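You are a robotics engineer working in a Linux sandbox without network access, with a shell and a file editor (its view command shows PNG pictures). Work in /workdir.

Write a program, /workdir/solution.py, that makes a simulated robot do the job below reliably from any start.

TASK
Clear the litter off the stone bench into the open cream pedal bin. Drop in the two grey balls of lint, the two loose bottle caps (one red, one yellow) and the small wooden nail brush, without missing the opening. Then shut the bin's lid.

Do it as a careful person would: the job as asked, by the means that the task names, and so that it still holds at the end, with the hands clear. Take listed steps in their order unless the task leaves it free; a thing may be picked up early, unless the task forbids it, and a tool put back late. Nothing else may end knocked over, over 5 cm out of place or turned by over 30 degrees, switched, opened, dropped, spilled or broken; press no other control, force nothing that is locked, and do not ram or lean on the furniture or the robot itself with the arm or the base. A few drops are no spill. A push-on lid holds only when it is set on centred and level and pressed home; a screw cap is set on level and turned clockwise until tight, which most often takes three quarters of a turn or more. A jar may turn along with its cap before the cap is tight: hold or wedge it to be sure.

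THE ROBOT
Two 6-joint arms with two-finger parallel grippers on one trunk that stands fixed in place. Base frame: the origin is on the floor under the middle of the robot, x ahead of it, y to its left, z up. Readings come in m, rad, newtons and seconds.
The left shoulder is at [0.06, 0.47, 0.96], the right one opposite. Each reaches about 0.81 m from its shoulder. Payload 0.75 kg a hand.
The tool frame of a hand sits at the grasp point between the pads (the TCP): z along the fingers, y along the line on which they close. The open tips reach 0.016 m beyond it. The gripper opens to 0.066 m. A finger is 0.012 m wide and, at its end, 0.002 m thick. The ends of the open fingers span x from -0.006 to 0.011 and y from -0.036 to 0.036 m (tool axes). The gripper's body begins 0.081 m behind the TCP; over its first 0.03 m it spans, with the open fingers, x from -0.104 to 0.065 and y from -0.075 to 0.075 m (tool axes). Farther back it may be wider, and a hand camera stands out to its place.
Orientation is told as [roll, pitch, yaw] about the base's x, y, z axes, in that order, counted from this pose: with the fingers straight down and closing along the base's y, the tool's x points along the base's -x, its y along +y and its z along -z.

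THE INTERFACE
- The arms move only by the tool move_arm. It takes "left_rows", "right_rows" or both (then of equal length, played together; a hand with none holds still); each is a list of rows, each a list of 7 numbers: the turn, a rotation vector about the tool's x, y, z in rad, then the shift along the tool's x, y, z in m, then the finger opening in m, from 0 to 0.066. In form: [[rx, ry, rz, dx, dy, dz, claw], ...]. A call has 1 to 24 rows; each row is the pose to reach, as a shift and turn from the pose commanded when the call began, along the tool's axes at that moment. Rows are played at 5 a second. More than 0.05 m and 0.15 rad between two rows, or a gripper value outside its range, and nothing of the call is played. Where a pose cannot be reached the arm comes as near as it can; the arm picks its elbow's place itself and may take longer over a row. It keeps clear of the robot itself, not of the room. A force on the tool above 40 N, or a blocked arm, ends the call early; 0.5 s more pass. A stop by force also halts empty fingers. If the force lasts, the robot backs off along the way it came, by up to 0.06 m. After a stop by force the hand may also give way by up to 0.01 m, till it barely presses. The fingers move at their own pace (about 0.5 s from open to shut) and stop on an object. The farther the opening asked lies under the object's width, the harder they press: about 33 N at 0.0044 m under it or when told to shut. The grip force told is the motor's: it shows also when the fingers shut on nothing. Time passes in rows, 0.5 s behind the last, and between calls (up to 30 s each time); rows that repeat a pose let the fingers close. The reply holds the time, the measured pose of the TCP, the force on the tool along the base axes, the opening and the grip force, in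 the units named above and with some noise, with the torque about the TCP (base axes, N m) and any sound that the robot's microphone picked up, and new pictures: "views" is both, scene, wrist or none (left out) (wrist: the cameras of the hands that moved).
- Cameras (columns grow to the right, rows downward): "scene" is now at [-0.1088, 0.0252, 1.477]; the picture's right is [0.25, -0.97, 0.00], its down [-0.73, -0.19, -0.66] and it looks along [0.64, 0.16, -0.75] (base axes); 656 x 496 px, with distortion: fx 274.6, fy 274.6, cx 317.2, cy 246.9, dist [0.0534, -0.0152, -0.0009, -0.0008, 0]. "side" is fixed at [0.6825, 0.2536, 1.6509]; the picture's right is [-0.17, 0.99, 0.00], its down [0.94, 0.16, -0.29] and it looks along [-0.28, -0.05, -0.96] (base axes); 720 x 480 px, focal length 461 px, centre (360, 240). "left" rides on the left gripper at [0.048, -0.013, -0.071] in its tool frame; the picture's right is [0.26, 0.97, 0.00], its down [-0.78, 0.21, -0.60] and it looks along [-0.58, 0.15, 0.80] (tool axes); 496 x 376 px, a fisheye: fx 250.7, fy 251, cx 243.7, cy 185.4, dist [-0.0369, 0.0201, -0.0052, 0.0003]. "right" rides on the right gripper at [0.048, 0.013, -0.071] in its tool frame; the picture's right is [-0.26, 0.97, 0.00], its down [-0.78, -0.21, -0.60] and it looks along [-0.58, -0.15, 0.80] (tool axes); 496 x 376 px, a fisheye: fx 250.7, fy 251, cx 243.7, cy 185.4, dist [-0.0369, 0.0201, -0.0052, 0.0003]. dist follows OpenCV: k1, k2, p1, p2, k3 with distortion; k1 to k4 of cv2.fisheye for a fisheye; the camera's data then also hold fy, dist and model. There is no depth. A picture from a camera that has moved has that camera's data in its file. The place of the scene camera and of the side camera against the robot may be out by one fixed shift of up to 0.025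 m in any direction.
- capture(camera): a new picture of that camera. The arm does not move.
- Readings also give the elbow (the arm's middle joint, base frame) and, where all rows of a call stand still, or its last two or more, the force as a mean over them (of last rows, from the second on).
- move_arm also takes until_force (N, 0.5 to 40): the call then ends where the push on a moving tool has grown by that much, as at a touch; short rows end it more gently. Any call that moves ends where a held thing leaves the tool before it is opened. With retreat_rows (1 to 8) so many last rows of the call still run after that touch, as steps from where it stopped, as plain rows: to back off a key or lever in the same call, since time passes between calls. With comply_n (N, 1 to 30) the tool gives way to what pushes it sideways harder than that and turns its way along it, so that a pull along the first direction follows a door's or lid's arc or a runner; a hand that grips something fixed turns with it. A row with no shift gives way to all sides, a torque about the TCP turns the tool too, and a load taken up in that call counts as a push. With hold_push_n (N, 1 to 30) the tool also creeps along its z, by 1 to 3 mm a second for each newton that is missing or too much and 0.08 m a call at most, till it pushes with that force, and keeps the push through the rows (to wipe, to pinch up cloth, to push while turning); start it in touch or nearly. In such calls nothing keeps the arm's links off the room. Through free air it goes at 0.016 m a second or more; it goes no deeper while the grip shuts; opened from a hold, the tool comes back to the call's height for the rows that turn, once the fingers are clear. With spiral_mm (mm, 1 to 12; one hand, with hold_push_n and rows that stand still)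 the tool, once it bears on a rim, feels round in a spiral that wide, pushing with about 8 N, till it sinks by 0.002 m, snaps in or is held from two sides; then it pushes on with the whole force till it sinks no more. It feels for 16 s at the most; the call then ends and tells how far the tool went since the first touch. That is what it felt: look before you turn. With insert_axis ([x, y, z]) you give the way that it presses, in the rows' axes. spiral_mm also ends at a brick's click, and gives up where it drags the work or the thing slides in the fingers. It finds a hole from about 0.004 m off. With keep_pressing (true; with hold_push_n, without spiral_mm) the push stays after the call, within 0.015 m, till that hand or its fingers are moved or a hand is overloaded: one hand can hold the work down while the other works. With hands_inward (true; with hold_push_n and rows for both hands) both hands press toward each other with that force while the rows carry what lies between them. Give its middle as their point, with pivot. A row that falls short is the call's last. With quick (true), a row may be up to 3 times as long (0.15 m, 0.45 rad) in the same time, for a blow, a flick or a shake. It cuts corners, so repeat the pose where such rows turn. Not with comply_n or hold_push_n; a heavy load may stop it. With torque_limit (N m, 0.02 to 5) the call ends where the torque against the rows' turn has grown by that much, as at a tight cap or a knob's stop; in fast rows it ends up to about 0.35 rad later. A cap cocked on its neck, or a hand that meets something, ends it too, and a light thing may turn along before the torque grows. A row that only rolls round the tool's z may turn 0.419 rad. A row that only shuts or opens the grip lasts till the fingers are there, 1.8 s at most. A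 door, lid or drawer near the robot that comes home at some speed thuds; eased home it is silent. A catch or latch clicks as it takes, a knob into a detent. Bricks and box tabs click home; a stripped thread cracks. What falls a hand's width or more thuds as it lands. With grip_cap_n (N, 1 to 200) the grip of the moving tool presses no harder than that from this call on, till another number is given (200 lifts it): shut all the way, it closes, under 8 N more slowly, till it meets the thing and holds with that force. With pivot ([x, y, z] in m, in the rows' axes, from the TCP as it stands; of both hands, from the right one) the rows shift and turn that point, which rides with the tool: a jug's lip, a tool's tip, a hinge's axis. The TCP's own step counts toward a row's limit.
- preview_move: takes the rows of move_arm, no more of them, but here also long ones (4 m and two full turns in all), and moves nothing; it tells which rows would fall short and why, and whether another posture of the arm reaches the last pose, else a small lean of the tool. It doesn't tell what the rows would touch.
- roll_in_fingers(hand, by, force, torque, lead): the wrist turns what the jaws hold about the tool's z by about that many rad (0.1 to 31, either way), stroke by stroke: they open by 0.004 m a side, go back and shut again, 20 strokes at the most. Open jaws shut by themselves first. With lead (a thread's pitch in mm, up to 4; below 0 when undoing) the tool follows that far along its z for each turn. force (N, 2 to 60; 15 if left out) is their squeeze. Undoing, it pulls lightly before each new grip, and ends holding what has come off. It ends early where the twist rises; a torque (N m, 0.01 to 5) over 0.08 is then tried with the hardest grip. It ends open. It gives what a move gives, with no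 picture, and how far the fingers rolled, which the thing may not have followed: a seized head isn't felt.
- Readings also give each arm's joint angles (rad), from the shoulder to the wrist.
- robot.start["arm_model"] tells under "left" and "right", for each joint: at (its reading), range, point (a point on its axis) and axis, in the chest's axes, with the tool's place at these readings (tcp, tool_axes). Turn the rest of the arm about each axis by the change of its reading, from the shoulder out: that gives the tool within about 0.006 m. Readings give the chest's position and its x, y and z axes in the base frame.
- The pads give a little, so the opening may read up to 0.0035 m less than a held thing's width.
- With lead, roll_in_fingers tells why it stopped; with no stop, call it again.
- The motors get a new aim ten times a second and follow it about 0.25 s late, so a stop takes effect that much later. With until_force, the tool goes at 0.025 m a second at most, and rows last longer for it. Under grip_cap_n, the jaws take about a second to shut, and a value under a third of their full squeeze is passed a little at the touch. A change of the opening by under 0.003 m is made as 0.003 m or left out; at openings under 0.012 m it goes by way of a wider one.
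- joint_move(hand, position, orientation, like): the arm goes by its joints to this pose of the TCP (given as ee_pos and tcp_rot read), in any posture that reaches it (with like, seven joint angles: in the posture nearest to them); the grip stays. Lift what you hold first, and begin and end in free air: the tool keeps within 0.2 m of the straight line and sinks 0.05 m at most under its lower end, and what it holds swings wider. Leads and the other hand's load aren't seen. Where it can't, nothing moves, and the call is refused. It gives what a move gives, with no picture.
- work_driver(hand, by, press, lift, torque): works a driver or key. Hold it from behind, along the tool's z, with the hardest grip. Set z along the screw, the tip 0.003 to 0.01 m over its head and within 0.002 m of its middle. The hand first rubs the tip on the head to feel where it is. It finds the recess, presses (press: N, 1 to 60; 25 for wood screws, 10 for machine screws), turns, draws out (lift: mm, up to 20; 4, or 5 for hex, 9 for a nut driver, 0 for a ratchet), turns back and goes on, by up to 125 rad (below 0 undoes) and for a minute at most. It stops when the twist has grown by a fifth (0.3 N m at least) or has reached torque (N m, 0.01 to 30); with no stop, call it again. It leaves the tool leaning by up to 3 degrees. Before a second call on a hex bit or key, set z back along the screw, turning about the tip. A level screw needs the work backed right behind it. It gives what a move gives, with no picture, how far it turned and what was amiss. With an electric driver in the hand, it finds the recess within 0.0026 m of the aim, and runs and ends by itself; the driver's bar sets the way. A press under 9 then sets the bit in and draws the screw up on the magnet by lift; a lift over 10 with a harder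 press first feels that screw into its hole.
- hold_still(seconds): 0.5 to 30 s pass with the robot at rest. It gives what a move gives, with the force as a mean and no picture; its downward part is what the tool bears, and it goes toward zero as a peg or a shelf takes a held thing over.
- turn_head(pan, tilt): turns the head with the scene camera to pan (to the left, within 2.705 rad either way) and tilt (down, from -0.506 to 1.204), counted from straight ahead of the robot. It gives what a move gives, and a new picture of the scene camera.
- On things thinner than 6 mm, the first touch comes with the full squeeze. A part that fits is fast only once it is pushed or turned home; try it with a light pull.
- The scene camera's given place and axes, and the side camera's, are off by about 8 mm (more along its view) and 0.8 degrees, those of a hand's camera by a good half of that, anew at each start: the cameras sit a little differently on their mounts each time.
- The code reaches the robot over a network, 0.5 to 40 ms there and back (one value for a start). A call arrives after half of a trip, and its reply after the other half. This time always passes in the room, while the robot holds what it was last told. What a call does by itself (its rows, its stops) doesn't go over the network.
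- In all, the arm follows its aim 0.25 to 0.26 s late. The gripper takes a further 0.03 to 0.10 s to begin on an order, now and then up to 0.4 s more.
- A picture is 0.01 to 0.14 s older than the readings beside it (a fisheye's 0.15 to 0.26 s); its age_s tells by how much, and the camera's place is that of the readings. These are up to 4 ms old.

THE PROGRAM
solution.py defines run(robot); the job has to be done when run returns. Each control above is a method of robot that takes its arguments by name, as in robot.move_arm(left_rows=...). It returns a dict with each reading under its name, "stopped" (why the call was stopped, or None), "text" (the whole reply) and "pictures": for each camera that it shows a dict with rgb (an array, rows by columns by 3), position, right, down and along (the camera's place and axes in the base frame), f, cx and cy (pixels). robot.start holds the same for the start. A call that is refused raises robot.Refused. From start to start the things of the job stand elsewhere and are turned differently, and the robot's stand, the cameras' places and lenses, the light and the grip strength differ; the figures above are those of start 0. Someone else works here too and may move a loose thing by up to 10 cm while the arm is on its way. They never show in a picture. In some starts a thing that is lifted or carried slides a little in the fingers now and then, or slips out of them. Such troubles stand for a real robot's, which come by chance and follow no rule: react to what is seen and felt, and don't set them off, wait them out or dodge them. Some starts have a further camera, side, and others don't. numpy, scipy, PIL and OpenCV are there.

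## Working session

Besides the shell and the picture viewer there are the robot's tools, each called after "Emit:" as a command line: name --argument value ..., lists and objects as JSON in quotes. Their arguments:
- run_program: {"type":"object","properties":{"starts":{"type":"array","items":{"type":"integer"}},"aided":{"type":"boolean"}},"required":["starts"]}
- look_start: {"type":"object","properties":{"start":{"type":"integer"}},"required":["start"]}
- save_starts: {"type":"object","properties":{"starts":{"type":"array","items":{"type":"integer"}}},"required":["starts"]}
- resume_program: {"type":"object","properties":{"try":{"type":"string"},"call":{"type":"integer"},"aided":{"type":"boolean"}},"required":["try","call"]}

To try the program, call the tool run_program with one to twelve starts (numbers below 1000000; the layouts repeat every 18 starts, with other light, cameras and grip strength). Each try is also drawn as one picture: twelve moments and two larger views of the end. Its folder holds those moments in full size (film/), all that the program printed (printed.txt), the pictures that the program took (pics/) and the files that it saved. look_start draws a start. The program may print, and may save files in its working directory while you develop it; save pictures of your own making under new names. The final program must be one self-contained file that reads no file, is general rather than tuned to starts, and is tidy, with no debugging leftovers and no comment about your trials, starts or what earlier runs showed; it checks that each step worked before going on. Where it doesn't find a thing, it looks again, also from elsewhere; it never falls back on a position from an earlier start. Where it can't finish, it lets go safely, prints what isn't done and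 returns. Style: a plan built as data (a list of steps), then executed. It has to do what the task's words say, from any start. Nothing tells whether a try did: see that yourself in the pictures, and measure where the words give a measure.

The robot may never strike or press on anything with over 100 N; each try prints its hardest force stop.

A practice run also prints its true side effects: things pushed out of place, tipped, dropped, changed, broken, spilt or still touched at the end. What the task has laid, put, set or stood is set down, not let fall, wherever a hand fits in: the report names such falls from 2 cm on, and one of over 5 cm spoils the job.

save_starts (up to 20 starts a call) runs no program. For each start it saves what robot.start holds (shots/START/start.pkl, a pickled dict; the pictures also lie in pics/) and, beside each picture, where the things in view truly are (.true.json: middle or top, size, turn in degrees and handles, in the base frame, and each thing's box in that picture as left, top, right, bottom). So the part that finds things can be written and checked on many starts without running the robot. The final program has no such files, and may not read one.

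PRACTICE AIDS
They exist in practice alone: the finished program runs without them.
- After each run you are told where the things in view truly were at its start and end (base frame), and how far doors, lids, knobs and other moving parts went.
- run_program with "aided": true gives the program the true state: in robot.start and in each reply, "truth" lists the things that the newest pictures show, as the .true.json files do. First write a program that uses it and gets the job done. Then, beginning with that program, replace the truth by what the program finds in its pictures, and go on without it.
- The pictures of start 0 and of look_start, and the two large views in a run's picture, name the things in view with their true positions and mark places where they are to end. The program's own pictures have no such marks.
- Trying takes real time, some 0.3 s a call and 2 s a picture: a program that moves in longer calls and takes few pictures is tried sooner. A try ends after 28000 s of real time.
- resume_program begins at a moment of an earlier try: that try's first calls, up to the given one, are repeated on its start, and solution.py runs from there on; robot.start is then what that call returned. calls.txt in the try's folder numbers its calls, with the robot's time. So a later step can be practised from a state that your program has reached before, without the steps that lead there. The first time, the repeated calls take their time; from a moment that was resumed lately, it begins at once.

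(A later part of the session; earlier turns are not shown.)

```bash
    grey = view.sample(np.log(view.rgb.mean(2) + 8), points) * weight

    def smooth(sigma):
        return cv2.GaussianBlur(grey, (0, 0), sigma) / np.maximum(cv2.GaussianBlur(weight, (0, 0), sigma), 1e-3)

    return (smooth(1) - smooth(5)) * weight, valid


def match_grain(first, second, z, search):
    """Lines of sight of two views to the same spots of the stone, sought within search mm."""
    points = grid((first.place + second.place) / 2 + 0.08 * first.axes[:, 2], 0.18, z)
    (a, a_valid), (b, b_valid) = grain(first, points), grain(second, points)
    half, wide = 16, 16 + search
    usable = cv2.blur((a_valid & b_valid).astype(np.float32), (2 * half + 1, 2 * half + 1)) > 0.85

    def peak(s):
        return (s[0] - s[2]) / (2 * (s[0] - 2 * s[1] + s[2]) - 1e-9)

    here, there = [], []
    for i in range(wide, len(a) - wide, 14):
        for j in range(wide, len(a) - wide, 14):
            if not usable[i, j]:
                continue
            score = cv2.matchTemplate(b[i - wide:i + wide + 1, j - wide:j + wide + 1],
                                      a[i - half:i + half + 1, j - half:j + half + 1], cv2.TM_CCOEFF_NORMED)
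            _, best, _, (u, v) = cv2.minMaxLoc(score)
            if best > 0.5 and 0 < min(u, v) and max(u, v) < 2 * search:
                shift = np.array([u - search + peak(score[v, u - 1:u + 2]),
                                  v - search + peak(score[v - 1:v + 2, u]), 0.0])
                here.append(points[i, j])
                there.append(points[i, j] + shift / 1000)
    if len(here) < 10:
        return None
    here, there = np.array(here), np.array(there)
    agree = cv2.estimateAffine2D(np.float32(here[:, :2] * 1000), np.float32(there[:, :2] * 1000),
                                 ransacReprojThreshold=2.5)[1].ravel() > 0
    if agree.sum() < 10:
        return None
    return unit((here[agree] - first.place) @ first.axes), unit((there[agree] - second.place) @ second.axes)


def fit_level(views, z, twist, doubt, search):
    """Fit the bench's height and the views' true poses to the grain. The height z and the
    hand's twist are expected within doubt (m, rad). Gives the height, or None."""
    pairs = [(i, j, match_grain(views[i], views[j], z, search))
             for j in range(len(views)) for i in range(max(0, j - 2), j)]
    pairs = [pair for pair in pairs if pair[2] is not None]
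    if not pairs:
        return None

    def misfit(x):
        own = x[4:].reshape(-1, 6)
        poses = [view.posed(x[1:4] + o[:3], o[3:]) for view, o in zip(views, own)]
        gaps = np.concatenate([cut_level(*poses[i], a, x[0]) - cut_level(*poses[j], b, x[0])
                               for i, j, (a, b) in pairs]).ravel() / 0.0006
        return np.concatenate([[(x[0] - z) / doubt[0]], (x[1:4] - twist) / doubt[1],
                               own[:, :3].ravel() / 0.008, own[:, 3:].ravel() / 0.0012,
                               np.sign(gaps) * np.sqrt(2 * np.log1p(gaps ** 2 / 2))])

    start = np.concatenate([[z], twist, np.zeros(6 * len(views))])
    x = optimize.least_squares(misfit, start, x_scale=0.003, max_nfev=30).x
    for view, own in zip(views, x[4:].reshape(-1, 6)):
        view.correct(x[1:4] + own[:3], own[3:])
    return x[0]


# ------------------------------------------------------------------- the litter

# whole: nothing of its outline was hidden.
Spot = namedtuple("Spot", "kind place yaw length width whole")


def colour_masks(view):
    warmth, green, lightness = np.moveaxis(view.colour, -1, 0)
    warm = view.clear & (warmth > 0.27) & (lightness > -1.1)
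    masks = {"red": warm & (green < -0.25 * warmth) & (warmth > 0.45),
             "yellow": warm & (green > 0.27 * warmth) & (warmth > 0.35),
             "wood": warm & (green > -0.12 * warmth) & (green < 0.27 * warmth),
             "grey": view.clear & (green < -0.038) & (warmth < 0.08) & (lightness > -0.9) & ~grow(warm, 3)}
    return {name: despeckle(mask, 2) for name, mask in masks.items()}


def fit_footprint(view, z, kind, outline, hidden):
    """Fit an upright prism with rounded corners to the parts of an outline that are seen."""
    flat = view.on_level(outline, z)
    angles = np.linspace(0, 2 * np.pi, 36, endpoint=False)
    ways = np.column_stack([np.cos(angles), np.sin(angles)])
    extent = flat @ ways.T
    seen = ~hidden[extent.argmax(0)]
    nadir, height = view.place[:2], view.place[2] - z
    scales = [height / (height - level) for level in kind.layer]

    def misfit(x):
        length, width, corner = x[3], x[4], x[5] * min(x[3], x[4]) / 2
        shape = ((length / 2 - corner) * abs(np.cos(angles - x[2]))
                 + (width / 2 - corner) * abs(np.sin(angles - x[2])) + corner)
        model = ways @ nadir + np.max([s * (ways @ (x[:2] - nadir) + shape) for s in scales], 0)
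        return np.concatenate([(model - extent.max(0))[seen] / 0.001,
                               [(length - kind.length) / 0.006, (width - kind.width) / 0.006, (x[5] - 0.8) / 0.3]])

    middle = nadir + ((flat.min(0) + flat.max(0)) / 2 - nadir) / np.mean(scales)
    axis = np.linalg.svd(flat - flat.mean(0), full_matrices=False)[2][0]
    start = [*middle, np.arctan2(axis[1], axis[0]), kind.length, kind.width, 0.8]
    x = optimize.least_squares(misfit, start, x_scale=[0.002, 0.002, 0.1, 0.002, 0.002, 0.2], max_nfev=40).x
    yaw, length, width = (x[2], x[3], x[4]) if x[3] >= x[4] else (x[2] + np.pi / 2, x[4], x[3])
    return Spot(kind, at_height(x, z), yaw, length, width, not hidden.any()), seen.mean()


def find_litter(view, z):
    """All the litter that a view shows on the bench at height z."""
    cell = 0.002
    points = grid(view.place, 0.6, z, cell)
    bench = bench_area(view, points)
    near_bench = grow(bench, 6)
    rim = ~shrink(view.clear, 3)
    masks = colour_masks(view)
    spots = []
    for kind in KINDS:
        for outline in outlines(masks[kind.colour]):
            if not 24 < len(outline) < 900:
                continue
            middle = at_height(view.on_level(outline.mean(0), z)[0], z)
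            if not view.steep(middle, 2.6):
                continue
            spot, share = fit_footprint(view, z, kind, outline, rim[outline[:, 1], outline[:, 0]])
            j, i = np.clip(np.round((spot.place - points[0, 0])[:2] / cell).astype(int), 0, len(bench) - 1)
            on_bench = (bench if kind is LINT else near_bench)[i, j]
            sized = 0.6 < spot.length / kind.length < 1.5 and 0.55 < spot.width / kind.width < 1.5
            if on_bench and sized and share > 0.5:
                spots.append(spot)
    return spots


def free_yaw(target, others, near):
    """The yaw, near a given one, at which the fingers pass the other things by most."""
    yaws = near + np.radians(np.arange(-90, 91, 10))
    if target.kind is not LINT and target.length > 1.25 * target.width:
        return half_turn_near(target.yaw, near)

    def merit(yaw):
        fingers = target.place + np.outer([-0.056, -0.035, 0.035, 0.056], heading(yaw + np.pi / 2))
        gaps = [0.03]
        for other in others:
            spine = other.place + np.outer(np.linspace(-0.5, 0.5, 5) * (other.length - other.width), heading(other.yaw))
            gaps.append(np.linalg.norm(fingers[:, None] - spine, axis=2).min() - other.width / 2)
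        return min(gaps) - 0.008 * abs(yaw - near)

    return max(yaws, key=merit)


# ---------------------------------------------------------------------- the bin

def find_opening(view, z, radii):
    """The centre and radius of a dark round opening, as if it lay at height z, or None."""
    dark = despeckle(view.dark() & view.clear, 1)
    edges = [outline for outline in outlines(dark) if len(outline) > 100]
    if not edges:
        return None
    edge = np.concatenate(edges)
    edge = edge[shrink(view.clear, 3)[edge[:, 1], edge[:, 0]]][::2]
    if len(edge) < 40:
        return None
    flat = view.on_level(edge, z)
    slack = 0.008 * (view.place[2] - z)
    random = np.random.default_rng(0)

    def circle(points):
        x = np.linalg.lstsq(np.column_stack([2 * points, np.ones(len(points))]), (points ** 2).sum(1), rcond=None)[0]
        return x[:2], np.sqrt(max(x[2] + x[:2] @ x[:2], 0.0))

    def support(centre, radius):
        on_it = abs(np.linalg.norm(flat - centre, axis=1) - radius) < slack
        offsets = flat[on_it] - centre
        return on_it, len(np.unique(np.floor(np.arctan2(offsets[:, 1], offsets[:, 0]) / np.radians(6)))) / 60

    best, best_share = None, 0.4
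    for first in random.integers(len(flat), size=500):
        centre, radius = circle(flat[(first + np.array([0, *random.integers(8, 150, 2)])) % len(flat)])
        if not radii[0] < radius < radii[1]:
            continue
        on_it, share = support(centre, radius)
        if share > 0.25:
            centre, radius = circle(flat[on_it])
            share = support(centre, radius)[1]
        if share > best_share and radii[0] < radius < radii[1] and dark_share(view, at_height(centre, z), radius) > 0.55:
            best, best_share = (at_height(centre, z), radius), share
    return best


def dark_share(view, centre, radius):
    """How much of a level disc, as far as it is seen, looks dark."""
    points = grid(centre, radius, centre[2], radius / 15)
    inside = (np.linalg.norm(points - centre, axis=-1) < 0.9 * radius) & (view.sample(view.clear, points) > 0.5)
    return view.sample(view.dark(), points)[inside].mean() if inside.sum() > 100 else np.nan


class Bin(namedtuple("Bin", "centre radius hinge_way lid_angle")):
    """The middle of the rim, its radius, the way from there to the hinge, the lid's angle."""

    def on_lid(self, angle, along, across=0.0):
        """The point so far from the hinge, and so far along it, of the lid at that angle."""
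        back = heading(self.hinge_way)
        return (self.centre + self.radius * back + np.multiply.outer(across, np.cross(UP, back))
                + np.multiply.outer(along, np.sin(angle) * UP - np.cos(angle) * back))


def lid_match(views, bin_):
    """How well a cream disc shows in the views where that bin's lid would be."""
    steps = np.linspace(-1.3, 1.3, 40)
    a, b = np.meshgrid(steps, steps)
    spread = np.hypot(a, b)
    points = bin_.on_lid(bin_.lid_angle, (1 + a) * bin_.radius, b * bin_.radius)
    total = 0.0
    for view in views:
        warmth, green, lightness = np.moveaxis(view.colour, -1, 0)
        cream = view.sample((warmth > 0.06) & (green > -0.025) & (green < 0.1) & (lightness > -0.7), points)
        clear = view.sample(view.clear, points) > 0.5
        facing = abs(unit(view.place - points[20, 20]) @ unit(np.cross(points[0, 1] - points[0, 0], points[1, 0] - points[0, 0])))
        total += facing * ((2 * cream - 1) * clear)[spread < 1].mean()
    return total / len(views)


def find_lid(views, centre, radius):
    """The bin with its lid where the views show it standing open, or None."""
    def best(ways, angles):
        bins = [Bin(centre, radius, way, angle) for way in ways for angle in angles]
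        return max(bins, key=lambda bin_: lid_match(views, bin_))

    rough = best(np.radians(np.arange(0, 360, 15)), np.radians([95]))
    fine = best(rough.hinge_way + np.radians(np.arange(-12, 13, 3)), np.radians(np.arange(82, 111, 4)))
    return fine if lid_match(views, fine) > 0.05 else None


# ---------------------------------------------------------------------- the arms

class Arm:
    """Moves one hand to poses in the base frame, correcting by its readings."""

    def __init__(self, robot, side):
        self.robot, self.side = robot, side
        self.reply = robot.start
        self.opening = OPEN
        model = robot.start["arm_model"][side]
        shoulder, elbow, wrist = (np.array(model["point"][k]) for k in (1, 3, 5))
        self.shoulder = shoulder + robot.start["chest position"]
        self.stretch = np.linalg.norm(elbow - shoulder) + np.linalg.norm(wrist - elbow)
        self.hand_length = np.linalg.norm(model["tcp"] - wrist)

    @property
    def place(self):
        return np.array(self.reply[self.side + "_ee_pos"])

    @property
    def axes(self):
        return tool_axes(*self.reply[self.side + "_tcp_rot"])

    @property
    def width(self):
        return self.reply[self.side + "_width"]

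    def bearing(self, place):
        return np.arctan2(place[1] - self.shoulder[1], place[0] - self.shoulder[0])

    def upright(self, place, yaw, standoff=0.0, spare=0.03, level_jaws=1.0):
        """Tool axes at this yaw that lean no more than it takes to reach the place, and
        the standoff behind it, with some stretch to spare. None if there are none."""
        leans = np.radians(np.arange(-60, 61, 2))
        roll, pitch = (a.ravel() for a in np.meshgrid(leans, leans))
        axes = Rotation.from_euler("xyz", np.column_stack([roll, pitch, np.full_like(roll, yaw)])).as_matrix() @ FINGERS_DOWN
        needed = np.max([np.linalg.norm(place - (self.hand_length + back) * axes[:, :, 2] - self.shoulder, axis=1)
                         for back in (0.0, standoff)], 0)
        cost = np.where(needed < self.stretch - spare, (level_jaws * roll) ** 2 + pitch ** 2, np.inf)
        return axes[np.argmin(cost)] if np.isfinite(cost.min()) else None

    def play(self, rows, **options):
        self.reply = self.robot.move_arm(**{self.side + "_rows": rows}, **options)
        return not self.reply["stopped"]

    def step(self, place, axes, pace=0.035, **options):
        """One straight move by what is left to the pose; False if it was stopped."""
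        shift = self.axes.T @ (place - self.place)
        twist = Rotation.from_matrix(self.axes.T @ axes).as_rotvec()
        count = int(max(np.linalg.norm(shift) / pace, np.linalg.norm(twist) / 0.12)) + 1
        rows = [[*(twist * k / count).tolist(), *(shift * k / count).tolist(), self.opening]
                for k in range(1, min(count, 24) + 1)]
        return self.play(rows, **options)

    def go(self, place, axes, within=0.012, pace=0.035):
        """Move until the pose is reached that closely; False if a move was stopped."""
        for _ in range(4):
            if not self.step(place, axes, pace):
                return False
            askew = Rotation.from_matrix(self.axes.T @ axes).magnitude()
            if np.linalg.norm(place - self.place) < within and askew < 0.02 + 2 * within:
                break
        return True

    def grip(self, opening, **options):
        self.opening = opening
        self.play([[0, 0, 0, 0, 0, 0, opening]] * 3, **options)


# --------------------------------------------------------------------- the steps

class Job:
    def __init__(self, robot):
        self.robot = robot
        self.arm = Arm(robot, "left")
        self.mount = self.clear = self.stone = None
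        self.twist = np.zeros(3)   # the hand's true turn from its reading
        self.bench_z = None
        self.bench_points = None
        self.spots = []            # the litter as last seen
        self.bin = None
        self.views = []            # the survey's pictures
        self.missing = []          # litter that is not known to be in the bin

    # ---- moving and looking

    def travel(self, place, axes, within=0.012):
        """A move of the empty hand through free air."""
        if axes is None:
            raise Trouble("a place is out of reach")
        if not (self.arm.go(place, axes, within) or self.arm.go(place, axes, within, pace=0.015)):
            raise Trouble(f"the arm was stopped: {self.arm.reply['stopped']}")

    def rise(self):
        """Draw the hand up until it is over the bench and all that lies on it."""
        if self.bench_z is not None and self.arm.place[2] < self.bench_z + CARRY_HEIGHT:
            back = 0.03 * self.arm.axes[:, 2]
            self.travel(at_height(self.arm.place - back, self.bench_z + CARRY_HEIGHT + 0.02), self.arm.axes, 0.03)

    def hover(self, place, yaw):
        place = np.array(place)
        self.rise()
        self.travel(place, self.arm.upright(place, yaw), 0.02)

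    def snapshot(self):
        picture = self.robot.capture(camera="left")["pictures"]["left"]
        return View(picture, self.arm.place, self.arm.axes)

    def adopt(self, view):
        """Give a view all that is known about the camera."""
        view.lever = view.lever + view.tool @ self.mount
        view.correct(self.twist, np.zeros(3))
        view.colour = view.colour - self.stone.astype(np.float32)
        view.clear = self.clear
        view.stone = stone_mask(view)
        return view

    def look(self):
        return self.adopt(self.snapshot())

    def note_litter(self, view, z):
        """Bring the list of litter up to date with a view; gives what the view shows."""
        shown = [spot for spot in find_litter(view, z)
                 if np.linalg.norm(spot.place - self.arm.shoulder) < self.arm.stretch + self.arm.hand_length]
        plain = shrink(view.clear, 25)

        def same(a, b):
            return a.kind is b.kind and apart(a.place, b.place) < 0.03

        def outdated(old):
            in_sight = view.steep(old.place, 2.2) and view.sample(plain, old.place[None, None])[0, 0] > 0.5
            return in_sight or any(same(old, new) and (new.whole or not old.whole) for new in shown)

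        kept = [old for old in self.spots if not outdated(old)]
        self.spots = kept + [new for new in shown if not any(same(new, old) for old in kept)]
        return shown

    def search(self, kind):
        """A spot of that kind: a known one, else one found by looking around; or None."""
        for lookout in [None] + LOOKOUTS + SPARE_LOOKOUTS:
            if lookout:
                self.hover(*lookout)
                self.note_litter(self.look(), self.bench_z)
            spots = [spot for spot in self.spots if spot.kind is kind]
            if spots:
                return min(spots, key=lambda spot: (not spot.whole, apart(spot.place, self.bin.centre)))
        return None

    # ---- getting ready

    def park_right_hand(self):
        right = Arm(self.robot, "right")
        for place in (at_height(right.place, PARKING[2]), PARKING):
            if not right.go(place, FINGERS_DOWN, 0.04):
                raise Trouble("the right hand could not be moved out of the way")

    def survey_bench(self):
        raw = [self.snapshot()]
        for count, lookout in enumerate(LOOKOUTS + SPARE_LOOKOUTS, 1):
            self.hover(*lookout)
            raw.append(self.snapshot())
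            mount = measure_mount(raw) if count >= len(LOOKOUTS) else None
            self.stone = stone_colour(raw, mount[1]) if mount else None
            if self.stone is not None:
                break
        else:
            raise Trouble("the bench or the fingertips cannot be made out")
        self.mount, self.clear = mount
        self.views = [self.adopt(view) for view in raw]
        views = self.views[1:]
        for guess in min(view.tcp[2] for view in views) - np.array([0.18, 0.24, 0.12, 0.30]):
            z = fit_level(views, guess, self.twist, (0.05, 0.08), 22)
            z = z and fit_level(views, z, self.twist, (0.05, 0.08), 6)
            if z:
                break
        else:
            raise Trouble("the bench's height cannot be measured")
        self.bench_z = z
        self.twist = np.median([view.twist for view in views], 0)
        self.views[0].correct(self.twist, np.zeros(3))
        points = grid(views[0].place, 0.5, z, 0.005)
        self.bench_points = points[shrink(np.any([bench_area(view, points) for view in views], 0), 7)]
        for view in views:
            self.note_litter(view, z)
        print(f"bench at height {z:.3f} with: " + ", ".join(spot.kind.name for spot in self.spots))

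    def look_into_bin(self, centre, height):
        """Look down on the bin with the TCP at that height; the opening shows above the fingertips."""
        place = at_height(centre + np.array([-0.01, 0.02, 0.0]), height)
        self.travel(place, tool_axes(0.0, 0.15, 0.0), 0.02)
        return self.look()

    def sight_bin(self):
        """The rough middle of the bin's opening, judged by its usual size."""
        z = self.bench_z - 0.3
        for source in self.views + BIN_LOOKOUTS:
            if not isinstance(source, View):
                self.hover(*source)
                source = self.look()
            opening = find_opening(source, z, (0.08, 0.18))
            if opening:
                yield source.place + (opening[0] - source.place) * BIN_RADIUS / opening[1]

    def locate_bin(self):
        for rough in self.sight_bin():
            if self.arm.upright(rough + RELEASE_HEIGHT * UP, 0.0) is None:
                continue
            views = [self.look_into_bin(rough, self.bench_z + height) for height in (0.19, 0.05)]
            openings = [find_opening(view, rough[2], (0.09, 0.16)) for view in views]
            if not all(openings):
                continue
            # The opening's apparent size from two heights gives its true size and height.
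            high, low = (radius / (view.place[2] - rough[2]) for view, (_, radius) in zip(views, openings))
            radius = (views[0].place[2] - views[1].place[2]) * high * low / (low - high)
            centre = views[1].place + (openings[1][0] - views[1].place) * radius / openings[1][1]
            if 0.7 < radius / BIN_RADIUS < 1.4:
                self.bin = find_lid(self.views + views, centre, radius)
            if self.bin:
                print(f"bin's rim at {centre.round(3)}, radius {radius:.3f}, hinge towards "
                      f"{np.degrees(self.bin.hinge_way):.0f} degrees, lid at {np.degrees(self.bin.lid_angle):.0f}")
                return
        raise Trouble("the open bin was not found")

    # ---- one piece of litter

    def grasp_pose(self, spot, yaw):
        """The true pose for taking a spot, with the fingertips just over the bench."""
        axes = self.arm.upright(spot.place + 0.022 * UP, yaw, STANDOFFS[0], 0.016, level_jaws=2.5)
        if axes is None:
            raise Trouble(f"the {spot.kind.name} is out of reach")
        middle = spot.place + np.mean(spot.kind.layer) * UP
        z = spot.place[2] + tip_depth(axes, OPEN) + (0.0025 if spot.kind is LINT else 0.005)
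        # The thing's middle lies on the tool's axis, between the pads.
        return middle + axes[:, 2] * (z - middle[2]) / axes[2, 2], axes

    def as_read(self, view, place, axes):
        """The readings at which the hand will truly have that pose."""
        return place - view.shift, turn(view.twist).T @ axes

    def close_in(self, spot):
        """Come down on a spot in stages, looking at each. Gives the last view, the spot as
        it shows there and the yaw for it, or None if the thing is no longer to be seen."""
        views, stage, yaw = [], 0, None
        for _ in range(12):
            others = [other for other in self.spots if apart(other.place, spot.place) > 0.02]
            if yaw is None:
                yaw = free_yaw(spot, others, self.arm.bearing(spot.place))
            elif spot.kind is BRUSH:
                yaw = half_turn_near(spot.yaw, yaw)
            place, axes = self.grasp_pose(spot, yaw)
            place = place - STANDOFFS[stage] * axes[:, 2]
            if views:
                place, axes = self.as_read(views[-1], place, axes)
            else:
                axes = turn(self.twist).T @ axes
                self.rise()
                self.travel(place + 0.015 * UP - 0.01 * axes[:, 2], axes, 0.03)
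            self.travel(place, axes, 0.005)
            views = views[-2:] + [self.look()]
            z = fit_level(views, self.bench_z, self.twist, (0.004, 0.02), 10) or self.bench_z
            shown = [new for new in self.note_litter(views[-1], z) if new.kind is spot.kind]
            new = min(shown, key=lambda s: apart(s.place, spot.place), default=None)
            if new is None and stage == 0:
                self.spots = others
                return None
            moved = apart(new.place, spot.place) if new else np.inf
            turned = new and spot.kind is BRUSH and abs(half_turn_near(new.yaw, yaw) - yaw) > 0.15
            spot = new or spot
            if moved > (0.03, 0.015, 0.015)[stage]:
                views, stage, yaw = [], 0, None
            elif stage < len(STANDOFFS) - 1:
                stage += 1
            elif moved < 0.005 and not turned:
                return views[-1], spot, yaw
            else:
                stage -= 1
        return None

    def holding(self, kind):
        return self.arm.width > kind.held

    def between_fingers(self, view, mask):
        """The share of the space between the fingertips that a mask covers."""
        x, y = np.meshgrid(np.linspace(-0.004, 0.008, 7), np.linspace(-0.02, 0.02, 21))
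        u, v = np.round(view.tool_pixels(np.column_stack([x.ravel(), y.ravel(), np.full(x.size, 0.006)]))).astype(int).T
        return mask[v, u].mean()

    def pick_up(self, spot):
        """Take a spot in the fingers and lift it; False leaves the hand open and empty."""
        kind, arm = spot.kind, self.arm
        sight = self.close_in(spot)
        if sight is None:
            return False
        view, spot, yaw = sight
        place, axes = self.as_read(view, *self.grasp_pose(spot, yaw))
        for _ in range(3):
            if not arm.step(place, axes, 0.008, until_force=10) or arm.place[2] < place[2] + 0.002:
                break
        view = self.look()
        print(f"{kind.name} at {spot.place.round(3)}, reached within {((arm.place - place) * 1000).round(1)} mm")
        if arm.place[2] > place[2] + 0.012 or self.between_fingers(view, colour_masks(view)[kind.colour]) < 0.1:
            print(f"the {kind.name} is not between the fingers")
            return False
        # With leaning jaws the lower fingertip rises as they close; the hand follows it down.
        sink = tip_depth(axes, OPEN) - tip_depth(axes, min(spot.width + 0.008, OPEN))
        if sink > 0.002:
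            arm.opening = spot.width + 0.008
            arm.step(arm.place - sink * UP, axes, sink / 3)
        arm.grip(0.0, grip_cap_n=kind.squeeze)
        if self.holding(kind):
            self.spots = [other for other in self.spots if apart(other.place, spot.place) > 0.02]
            self.carry(kind, at_height(arm.place - 0.02 * axes[:, 2], self.bench_z + CARRY_HEIGHT + 0.01), axes, 0.025)
        if not self.holding(kind):
            print(f"the {kind.name} is not in the fingers")
            arm.grip(OPEN)
            return False
        return True

    def carry(self, kind, place, axes, within):
        """Move a held thing; False if it has left the fingers."""
        for _ in range(3):
            arrived = self.arm.go(place, axes, within, pace=0.025)
            if not arrived:
                self.arm.grip(0.0)
            if not self.holding(kind):
                return False
            if arrived:
                return True
        raise Trouble(f"the arm was stopped while it carried the {kind.name}")

    def drop_in_bin(self, kind):
        """Carry the held thing over the opening and let it go; False if it fell elsewhere."""
        arm, height = self.arm, self.bench_z + CARRY_HEIGHT
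        # The jaws point at the lid, so that the hand's long side passes along it.
        axes = tool_axes(0.0, 0.0, half_turn_near(self.bin.hinge_way + np.pi / 2, 0.0))
        aim = -0.01 * heading(self.bin.hinge_way)
        brink = min(self.bench_points, key=lambda point: apart(point, self.bin.centre))
        held = (self.carry(kind, at_height(brink, height), axes, 0.04)
                and self.carry(kind, at_height(self.bin.centre + aim, height), axes, 0.03))
        if held:
            self.confirm_opening()
            held = self.carry(kind, self.bin.centre + aim + RELEASE_HEIGHT * UP, axes, 0.025)
        over_opening = apart(arm.place, self.bin.centre) < 0.6 * self.bin.radius
        arm.grip(OPEN)
        if held:
            for _ in range(3):
                view = self.look()
                if self.between_fingers(view, ~view.dark()) < 0.15:
                    break
                arm.grip(0.02)
                arm.grip(OPEN)
            else:
                raise Trouble(f"the {kind.name} does not come off the fingers")
        else:
            print(f"the {kind.name} slipped out at {arm.place.round(3)}")
        self.rise()
        return over_opening

    def confirm_opening(self):
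        """Make sure that the opening is below the hand, and follow it if it was moved."""
        for _ in range(2):
            opening = find_opening(self.look(), self.bin.centre[2], (0.85 * self.bin.radius, 1.15 * self.bin.radius))
            if opening:
                if apart(opening[0], self.bin.centre) > 0.03:
                    self.bin = self.bin._replace(centre=opening[0])
                return
            self.arm.go(self.arm.place + np.array([-0.03, 0.0, 0.04]), self.arm.axes, 0.03, pace=0.02)
        raise Trouble("the bin's opening is not below the hand")

    def throw_away(self, kind):
        for _ in range(7):
            spot = self.search(kind)
            if spot is None:
                break
            if self.pick_up(spot) and self.drop_in_bin(kind):
                print(f"the {kind.name} is in the bin")
                return
        self.missing.append(kind)

    def check_bench(self):
        """Look the bench over once more and throw away what is still there."""
        self.spots = []
        for lookout in LOOKOUTS:
            self.hover(*lookout)
            self.note_litter(self.look(), self.bench_z)
        for kind in [spot.kind for spot in self.spots if spot.whole]:
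            if kind in self.missing:
                self.missing.remove(kind)
            self.throw_away(kind)

    # ---- the lid

    def shut_lid(self):
        """Reach behind the lid and push it over until it falls shut, then look at it."""
        arm, bin_ = self.arm, self.bin
        yaw = half_turn_near(bin_.hinge_way + np.pi / 2, 0.0)
        for along, last in ((1.75, 60), (1.55, 40), (1.4, 25)):
            arc = [bin_.on_lid(angle, along * bin_.radius)
                   for angle in np.linspace(bin_.lid_angle + np.radians(20), np.radians(last), 5)]
            above = at_height(arc[0], bin_.centre[2] + 2 * bin_.radius + 0.12)
            self.rise()
            arm.grip(0.0, grip_cap_n=10)
            self.travel(above, arm.upright(above, yaw, spare=0.05), 0.025)
            self.travel(arc[0], arm.upright(arc[0], yaw, spare=0.05))
            for place in arc[1:]:
                if not arm.step(place, arm.upright(place, yaw, spare=0.05), 0.012):
                    break
            self.rise()
            arm.grip(OPEN)
            view = self.look_into_bin(bin_.centre, self.bench_z + 0.1)
            if dark_share(view, bin_.centre, bin_.radius) < 0.05 and lid_match([view], bin_._replace(lid_angle=0.0)) > 0.3:
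                print("the lid is shut")
                return
        raise Trouble("the lid does not shut")

    def withdraw(self):
        self.hover(*LOOKOUTS[0])

    def let_go(self):
        """After trouble: set down on the bench what the hand still holds, and draw back."""
        arm = self.arm
        if arm.opening < OPEN and arm.width > LINT.held and self.bench_points is not None:
            def room(point):
                gap = min([0.1] + [apart(point, spot.place) for spot in self.spots])
                return gap - 0.1 * apart(point, arm.shoulder)

            free = max(self.bench_points, key=room)
            axes = arm.upright(free, 0.0, STANDOFFS[0])
            self.rise()
            self.travel(free + STANDOFFS[0] * UP, axes)
            arm.step(free + (tip_depth(axes, OPEN) + 0.006) * UP, axes, 0.008, until_force=10)
        arm.grip(OPEN)
        self.rise()


def describe(step):
    return " ".join([step[0].replace("_", " ")] + [f"the {kind.name}" for kind in step[1:]])


def run(robot):
    job = Job(robot)
    undone = []
    for number, step in enumerate(PLAN):
        try:
            getattr(job, step[0])(*step[1:])
        except (Trouble, robot.Refused) as trouble:
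            print(f"cannot {describe(step)}: {trouble}")
            undone = [describe(later) for later in PLAN[number:]]
            try:
                job.let_go()
            except (Trouble, robot.Refused) as more:
                print(f"cannot draw back: {more}")
            break
    undone = [describe(("throw_away", kind)) for kind in job.missing] + undone
    print("not done: " + "; ".join(undone) if undone else "all done")
E
cat > dev/offline.py <<'E'
import sys,pickle,glob,time; sys.path.insert(0,'/workdir'); sys.path.insert(0,'/workdir/dev')
from sol import *
np.set_printoptions(suppress=True,linewidth=160)
for f in sorted(glob.glob('runs/006_*/log.pkl')):
    L=pickle.load(open(f,'rb'))
    class Rb: start=L[0][1]
    job=Job(Rb)
    raw=[View(r['pictures']['left'],np.array(st['left_ee_pos']),tool_axes(*st['left_tcp_rot'])) for tag,r,st in L]
    job.mount,job.clear=measure_mount(raw[:4]); job.stone=stone_colour(raw[:4],job.clear)
    vs=[job.adopt(v) for v in raw]
    t=time.time()
    z=fit_level(vs[1:4],0.84,job.twist,(0.05,0.08),22); z=fit_level(vs[1:4],z,job.twist,(0.05,0.08),6)
    job.twist=np.median([v.twist for v in vs[1:4]],0)
    print(f,'z',round(z,4),np.degrees(job.twist).round(1),job.stone.round(3),round(time.time()-t,1))
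    for v in vs[:1]+vs[4:]: v.correct(job.twist,np.zeros(3))
    def err(s,T):
        nm={'ball of lint':'ball of lint','nail brush':'nail brush'}.get(s.kind.name,'lid')
        c=[t for t in T if t['name']==nm]
        if not c: return f'{s.kind.colour}?'
        t=min(c,key=lambda t:apart(t['centre'],s.place))
        y=f" yaw{np.degrees(half_turn_near(s.yaw-np.radians(t['yaw']),0)):.0f}" if s.kind is BRUSH else ''
        return f"{s.kind.colour}{'' if s.whole else '~'}{((s.place-t['centre'])[:2]*1000).round().astype(int)}{s.length*1000:.0f}x{s.width*1000:.0f}{y}"
    for k in (1,2,3): print('   ',' '.join(err(s,L[k][1]['truth']) for s in find_litter(vs[k],z)))
    for k in range(7,22,3):
        zz=fit_level(vs[k:k+3],z,job.twist,(0.004,0.02),10)
        print('   pick z',zz and round(zz,4),np.degrees(vs[k+2].twist).round(1),' '.join(err(s,L[k+2][1]['truth']) for s in find_litter(vs[k+2],zz or z)))
    t=time.time()
    O=[find_opening(v,0.545,(0.08,0.18)) for v in vs[:7]]
    print('   bin',[None if o is None else (o[0][:2].round(3).tolist(),round(float(o[1]),3)) for o in O],round(time.time()-t,1))
    b=[t for t in L[0][1]['truth'] if t['name']=='pedal bin'][0]['centre']
    t=time.time();B=find_lid(vs[:6],O[5][0],0.125);print('   lid',b,B and (np.degrees(B.hinge_way).round(),np.degrees(B.lid_angle).round(),lid_match(vs[:6],B).round(2)),round(time.time()-t,1))
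E
python3 dev/offline.py
```

```text
runs/006_start11/log.pkl z 0.8493 [-1.2  1.7 -1.6] [0.032 0.042 5.065] 0.4
    grey[ 3 -1]36x27 grey[ 3 -1]36x27 red[ 2 -1]35x32 yellow[ 2 -1]48x44 wood[ 1 -5]92x37 yaw-1
    grey[ 4 -2]34x27 red[3 0]34x33 yellow[ 2 -1]49x47 wood[ 1 -4]92x37 yaw-1
    grey[ 2 -1]38x27 yellow[ 3 -2]50x48 wood~[ 1 -8]84x37 yaw-1
   pick z 0.8538 [-0.7  1.4 -1.4] grey[-2 -2]38x29 grey[ 2 -2]36x26 red~[-4 -5]30x21 yellow~[-3 -6]45x42
   pick z 0.854 [-1.   1.8 -1.3] grey[ 2 -2]37x28 red~[ 8 -3]25x25 yellow~[-3 -7]42x39
   pick z 0.8519 [-0.9  1.6 -1.6] grey[-40 167]36x23 grey~[-1  1]33x18 red[1 0]33x33 yellow[-1 -1]47x45
   pick z 0.8567 [-1.2  1.9 -1.5] grey[0 6]37x25 yellow[-1 -1]45x44 wood~[-11 -10]85x32 yaw1
   pick z 0.8587 [-1.4  3.  -1. ] wood~[2 0]88x33 yaw-0
   bin [([0.4, 0.121], 0.113), ([0.401, 0.127], 0.112), None, None, ([0.395, 0.118], 0.113), ([0.4, 0.12], 0.112), ([0.396, 0.125], 0.114)] 0.2
   lid [0.4, 0.13, 0.372] (np.float64(270.0), np.float64(98.0), np.float64(0.36)) 0.3
runs/006_start14/log.pkl z 0.8515 [-1.2 -0.2  0.8] [0.036 0.024 5.035] 0.3
    grey[ 2 -2]36x28 grey[ 2 -1]38x25 red[ 1 -2]33x32 yellow[ 1 -2]49x45 wood[-4 -4]92x37 yaw-1
    grey[ 2 -1]36x27 grey[ 2 -2]37x28 red[ 1 -2]33x32 yellow[ 0 -2]46x45 wood[-5 -3]91x36 yaw-1
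    grey[ 2 -1]37x27 grey~[ 2 -2]35x28 red[ 2 -2]33x32 yellow~[ 0 -3]48x43 wood[-4 -4]91x34 yaw-0
   pick z 0.8526 [-0.9 -0.7  1. ] grey[-1  0]41x30 grey[ 2 -1]35x27 red~[-2 -4]31x28 yellow~[-3 -4]46x43
   pick z 0.8577 [-0.8 -0.2  0.9] grey[0 0]35x28 red~[ 5 -6]33x30 yellow~[-6 -9]35x30 wood[-20  -8]83x30 yaw-1
   pick z 0.8504 [-0.8 -0.6  1. ] grey[1 0]36x27 red[ 0 -1]33x33 yellow[-2 -2]47x45
   pick z 0.8548 [-0.7 -0.2  0.8] grey[1 4]37x25 yellow[-1 -2]45x45 wood[-15  -1]85x33 yaw-1
   pick z 0.8589 [-1.3 -1.2  1. ] wood[-3 -2]85x32 yaw-0
   bin [([0.449, 0.176], 0.114), ([0.451, 0.175], 0.114), ([0.453, 0.167], 0.109), ([0.447, 0.174], 0.115), ([0.45, 0.169], 0.115), ([0.452, 0.174], 0.114), ([0.451, 0.179], 0.116)] 0.2
   lid [0.45, 0.18, 0.372] (np.float64(270.0), np.float64(98.0), np.float64(0.37)) 0.4
runs/006_start22/log.pkl z 0.8506 [-1.6  1.5  2. ] [0.013 0.049 4.95 ] 0.3
    grey[-2 -6]37x28 grey[-2 -5]38x26 red[-2 -6]34x32 yellow[-2 -6]49x45 wood[-8 -7]91x37 yaw-0
    grey[-2 -5]37x27 grey[-1 -5]36x27 red[-2 -6]33x33 yellow[-3 -6]49x46 wood[-7 -7]92x37 yaw1
    grey[-2 -5]38x29 grey[ 0 -6]36x29 red[-1 -6]34x32 yellow~[-3 -6]49x47 wood[-8 -7]91x35 yaw1
   pick z 0.8512 [-0.3  0.6  2. ] grey[-1 -1]43x31 grey[ 1 -1]38x30 grey~[-47  -5]49x20 red~[ 0 -2]31x28 yellow~[-1 -3]47x45
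   pick z 0.8589 [-1.   1.6  2. ] grey[-3 -2]36x28 red[ 4 -8]31x28 yellow~[ -7 -10]36x33 wood[-20  -6]82x31 yaw0
   pick z 0.8515 [-0.8  1.   2. ] grey[1 1]38x28 red[ 0 -1]33x33 yellow[-2 -2]46x45
   pick z 0.8603 [-0.7  1.4  1.9] grey[-3  7]36x25 yellow[-5 -2]43x41
   pick z 0.8563 [-1.2  0.7  2.3] grey[3 2]39x24 wood[-1 -2]88x33 yaw0
   bin [([0.441, 0.164], 0.113), ([0.445, 0.167], 0.113), ([0.441, 0.162], 0.113), ([0.445, 0.165], 0.109), ([0.444, 0.161], 0.113), ([0.445, 0.166], 0.113), ([0.447, 0.175], 0.114)] 0.2
   lid [0.45, 0.18, 0.372] (np.float64(270.0), np.float64(106.0), np.float64(0.45)) 0.4
runs/006_start34/log.pkl z 0.8494 [ 0.7  3.8 -1.8] [-0.056  0.029  5.268] 0.3
    grey[ 4 -3]36x27 grey[ 3 -3]36x25 grey[  2 -69]35x17 red[ 2 -4]33x31 yellow[ 1 -3]47x41
    grey[ 4 -2]37x28 grey[-50 317]34x19 grey[ 4 -4]35x26 grey[-49 128]32x21 red[ 2 -4]33x32 yellow[ 1 -3]49x45
    grey[ 4 -3]38x27 grey[-16 -64]36x25 grey[ 5 -4]35x27 red[ 3 -4]33x31 yellow~[ 2 -3]51x42 wood~[ 7 -5]76x31 yaw1
   pick z 0.8512 [ 1.2  3.5 -2. ] grey[ 0 -2]38x29 grey[ 2 -4]36x26 red~[-5 -4]32x23 yellow~[-1 -5]44x41
   pick z 0.8546 [ 0.7  4.  -2. ] grey~[110 -62]29x16 grey[ 1 -3]36x27 grey~[ -5 -62]39x28 red~[ 3 -6]31x26 yellow~[-6 -8]43x38
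   pick z 0.8505 [-0.3  3.8 -1.9] grey~[3 1]37x25 red[1 0]33x33 yellow[-1  1]48x46
   pick z 0.8549 [ 0.6  4.  -1.9] grey[3 5]37x24 yellow[0 0]46x45
   pick z 0.8615 [ 0.7  4.  -2.1] wood~[-6 -5]76x31 yaw-2
   bin [([0.448, 0.157], 0.114), ([0.454, 0.175], 0.113), ([0.455, 0.171], 0.112), ([0.456, 0.171], 0.113), ([0.443, 0.163], 0.113), ([0.442, 0.165], 0.112), ([0.444, 0.171], 0.113)] 0.2
   lid [0.45, 0.18, 0.372] (np.float64(276.0), np.float64(98.0), np.float64(0.39)) 0.4
runs/006_start47/log.pkl z 0.8506 [-1.1  1.3 -1.2] [0.081 0.072 4.997] 0.3
    grey[4 1]35x27 grey[4 1]35x26 red[4 0]34x32 yellow[4 0]50x46 wood[ 3 -3]93x37 yaw-2
    grey~[-2  2]32x21 grey[5 1]37x28 red[4 0]34x33 yellow[4 0]49x48 wood[ 3 -3]93x37 yaw-1
    grey[4 1]38x27 yellow[3 0]48x45
   pick z 0.8519 [-0.4  1.3 -0.8] grey[ 1 -2]42x30 grey[ 3 -1]38x28 red~[ 0 -2]31x25 yellow~[ 2 -3]47x46
   pick z 0.8546 [-0.9  1.8 -1.1] grey[ 1 -1]37x30 red~[ 5 -4]32x28
   pick z 0.8513 [-1.6  1.4 -1. ] grey~[0 1]37x24 red[ 1 -1]34x33 yellow[-1 -2]47x46
   pick z 0.8536 [-1.4  1.5 -1.1] grey[1 4]39x26 yellow[ 0 -1]46x45 wood~[-4 -7]89x34 yaw-1
   pick z 0.8581 [-1.1  2.5 -0.8] wood[ 1 -2]89x33 yaw-1
   bin [([0.402, 0.124], 0.113), ([0.401, 0.13], 0.113), None, None, ([0.4, 0.12], 0.113), ([0.402, 0.12], 0.114), ([0.4, 0.124], 0.114)] 0.2
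   lid [0.4, 0.13, 0.372] (np.float64(270.0), np.float64(98.0), np.float64(0.36)) 0.4
runs/006_start5/log.pkl z 0.8511 [-1.8  0.1  1.2] [0.128 0.049 4.919] 0.3
    grey~[ 165 -162]23x23 grey[-1 -4]37x29 grey[-1 -3]38x27 red[ 0 -5]33x31 yellow[-2 -5]49x45 wood[ -8 -11]92x34 yaw-2
    grey[-1 -3]38x27 grey[ 1 -3]36x27 grey[-51 120]37x22 red[ 0 -5]33x32 yellow[-3 -5]45x45 wood[-10 -11]90x34 yaw-2
    grey[-1 -4]37x28 grey[ 1 -4]37x28 red[ 0 -5]34x32 yellow~[-2 -5]46x43 wood~[ -9 -11]89x33 yaw-1
   pick z 0.8514 [-0.8 -1.   1.3] grey[-1 -1]42x32 grey[ 2 -1]37x28 red~[ 1 -4]33x31 yellow~[-1 -4]46x46
   pick z 0.856 [-1.  -0.5  1.2] grey[ 0 -1]37x29 red[ 4 -4]31x26 yellow~[-1 -7]46x40
   pick z 0.852 [-0.8 -0.8  1.3] grey[1 0]36x28 red[-1 -2]33x32 yellow[-3 -3]47x45 wood[-11  -8]92x32 yaw-1
   pick z 0.857 [-0.8 -0.3  1.3] grey[-1  5]36x25 yellow[-4 -2]44x43 wood[-15 -10]84x31 yaw-2
   pick z 0.8567 [-1.  -1.   1.4] 
   bin [([0.446, 0.172], 0.112), ([0.447, 0.17], 0.114), ([0.444, 0.165], 0.115), ([0.445, 0.167], 0.112), ([0.446, 0.17], 0.113), ([0.449, 0.171], 0.112), ([0.447, 0.179], 0.113)] 0.2
   lid [0.45, 0.18, 0.372] (np.float64(270.0), np.float64(98.0), np.float64(0.38)) 0.4
```

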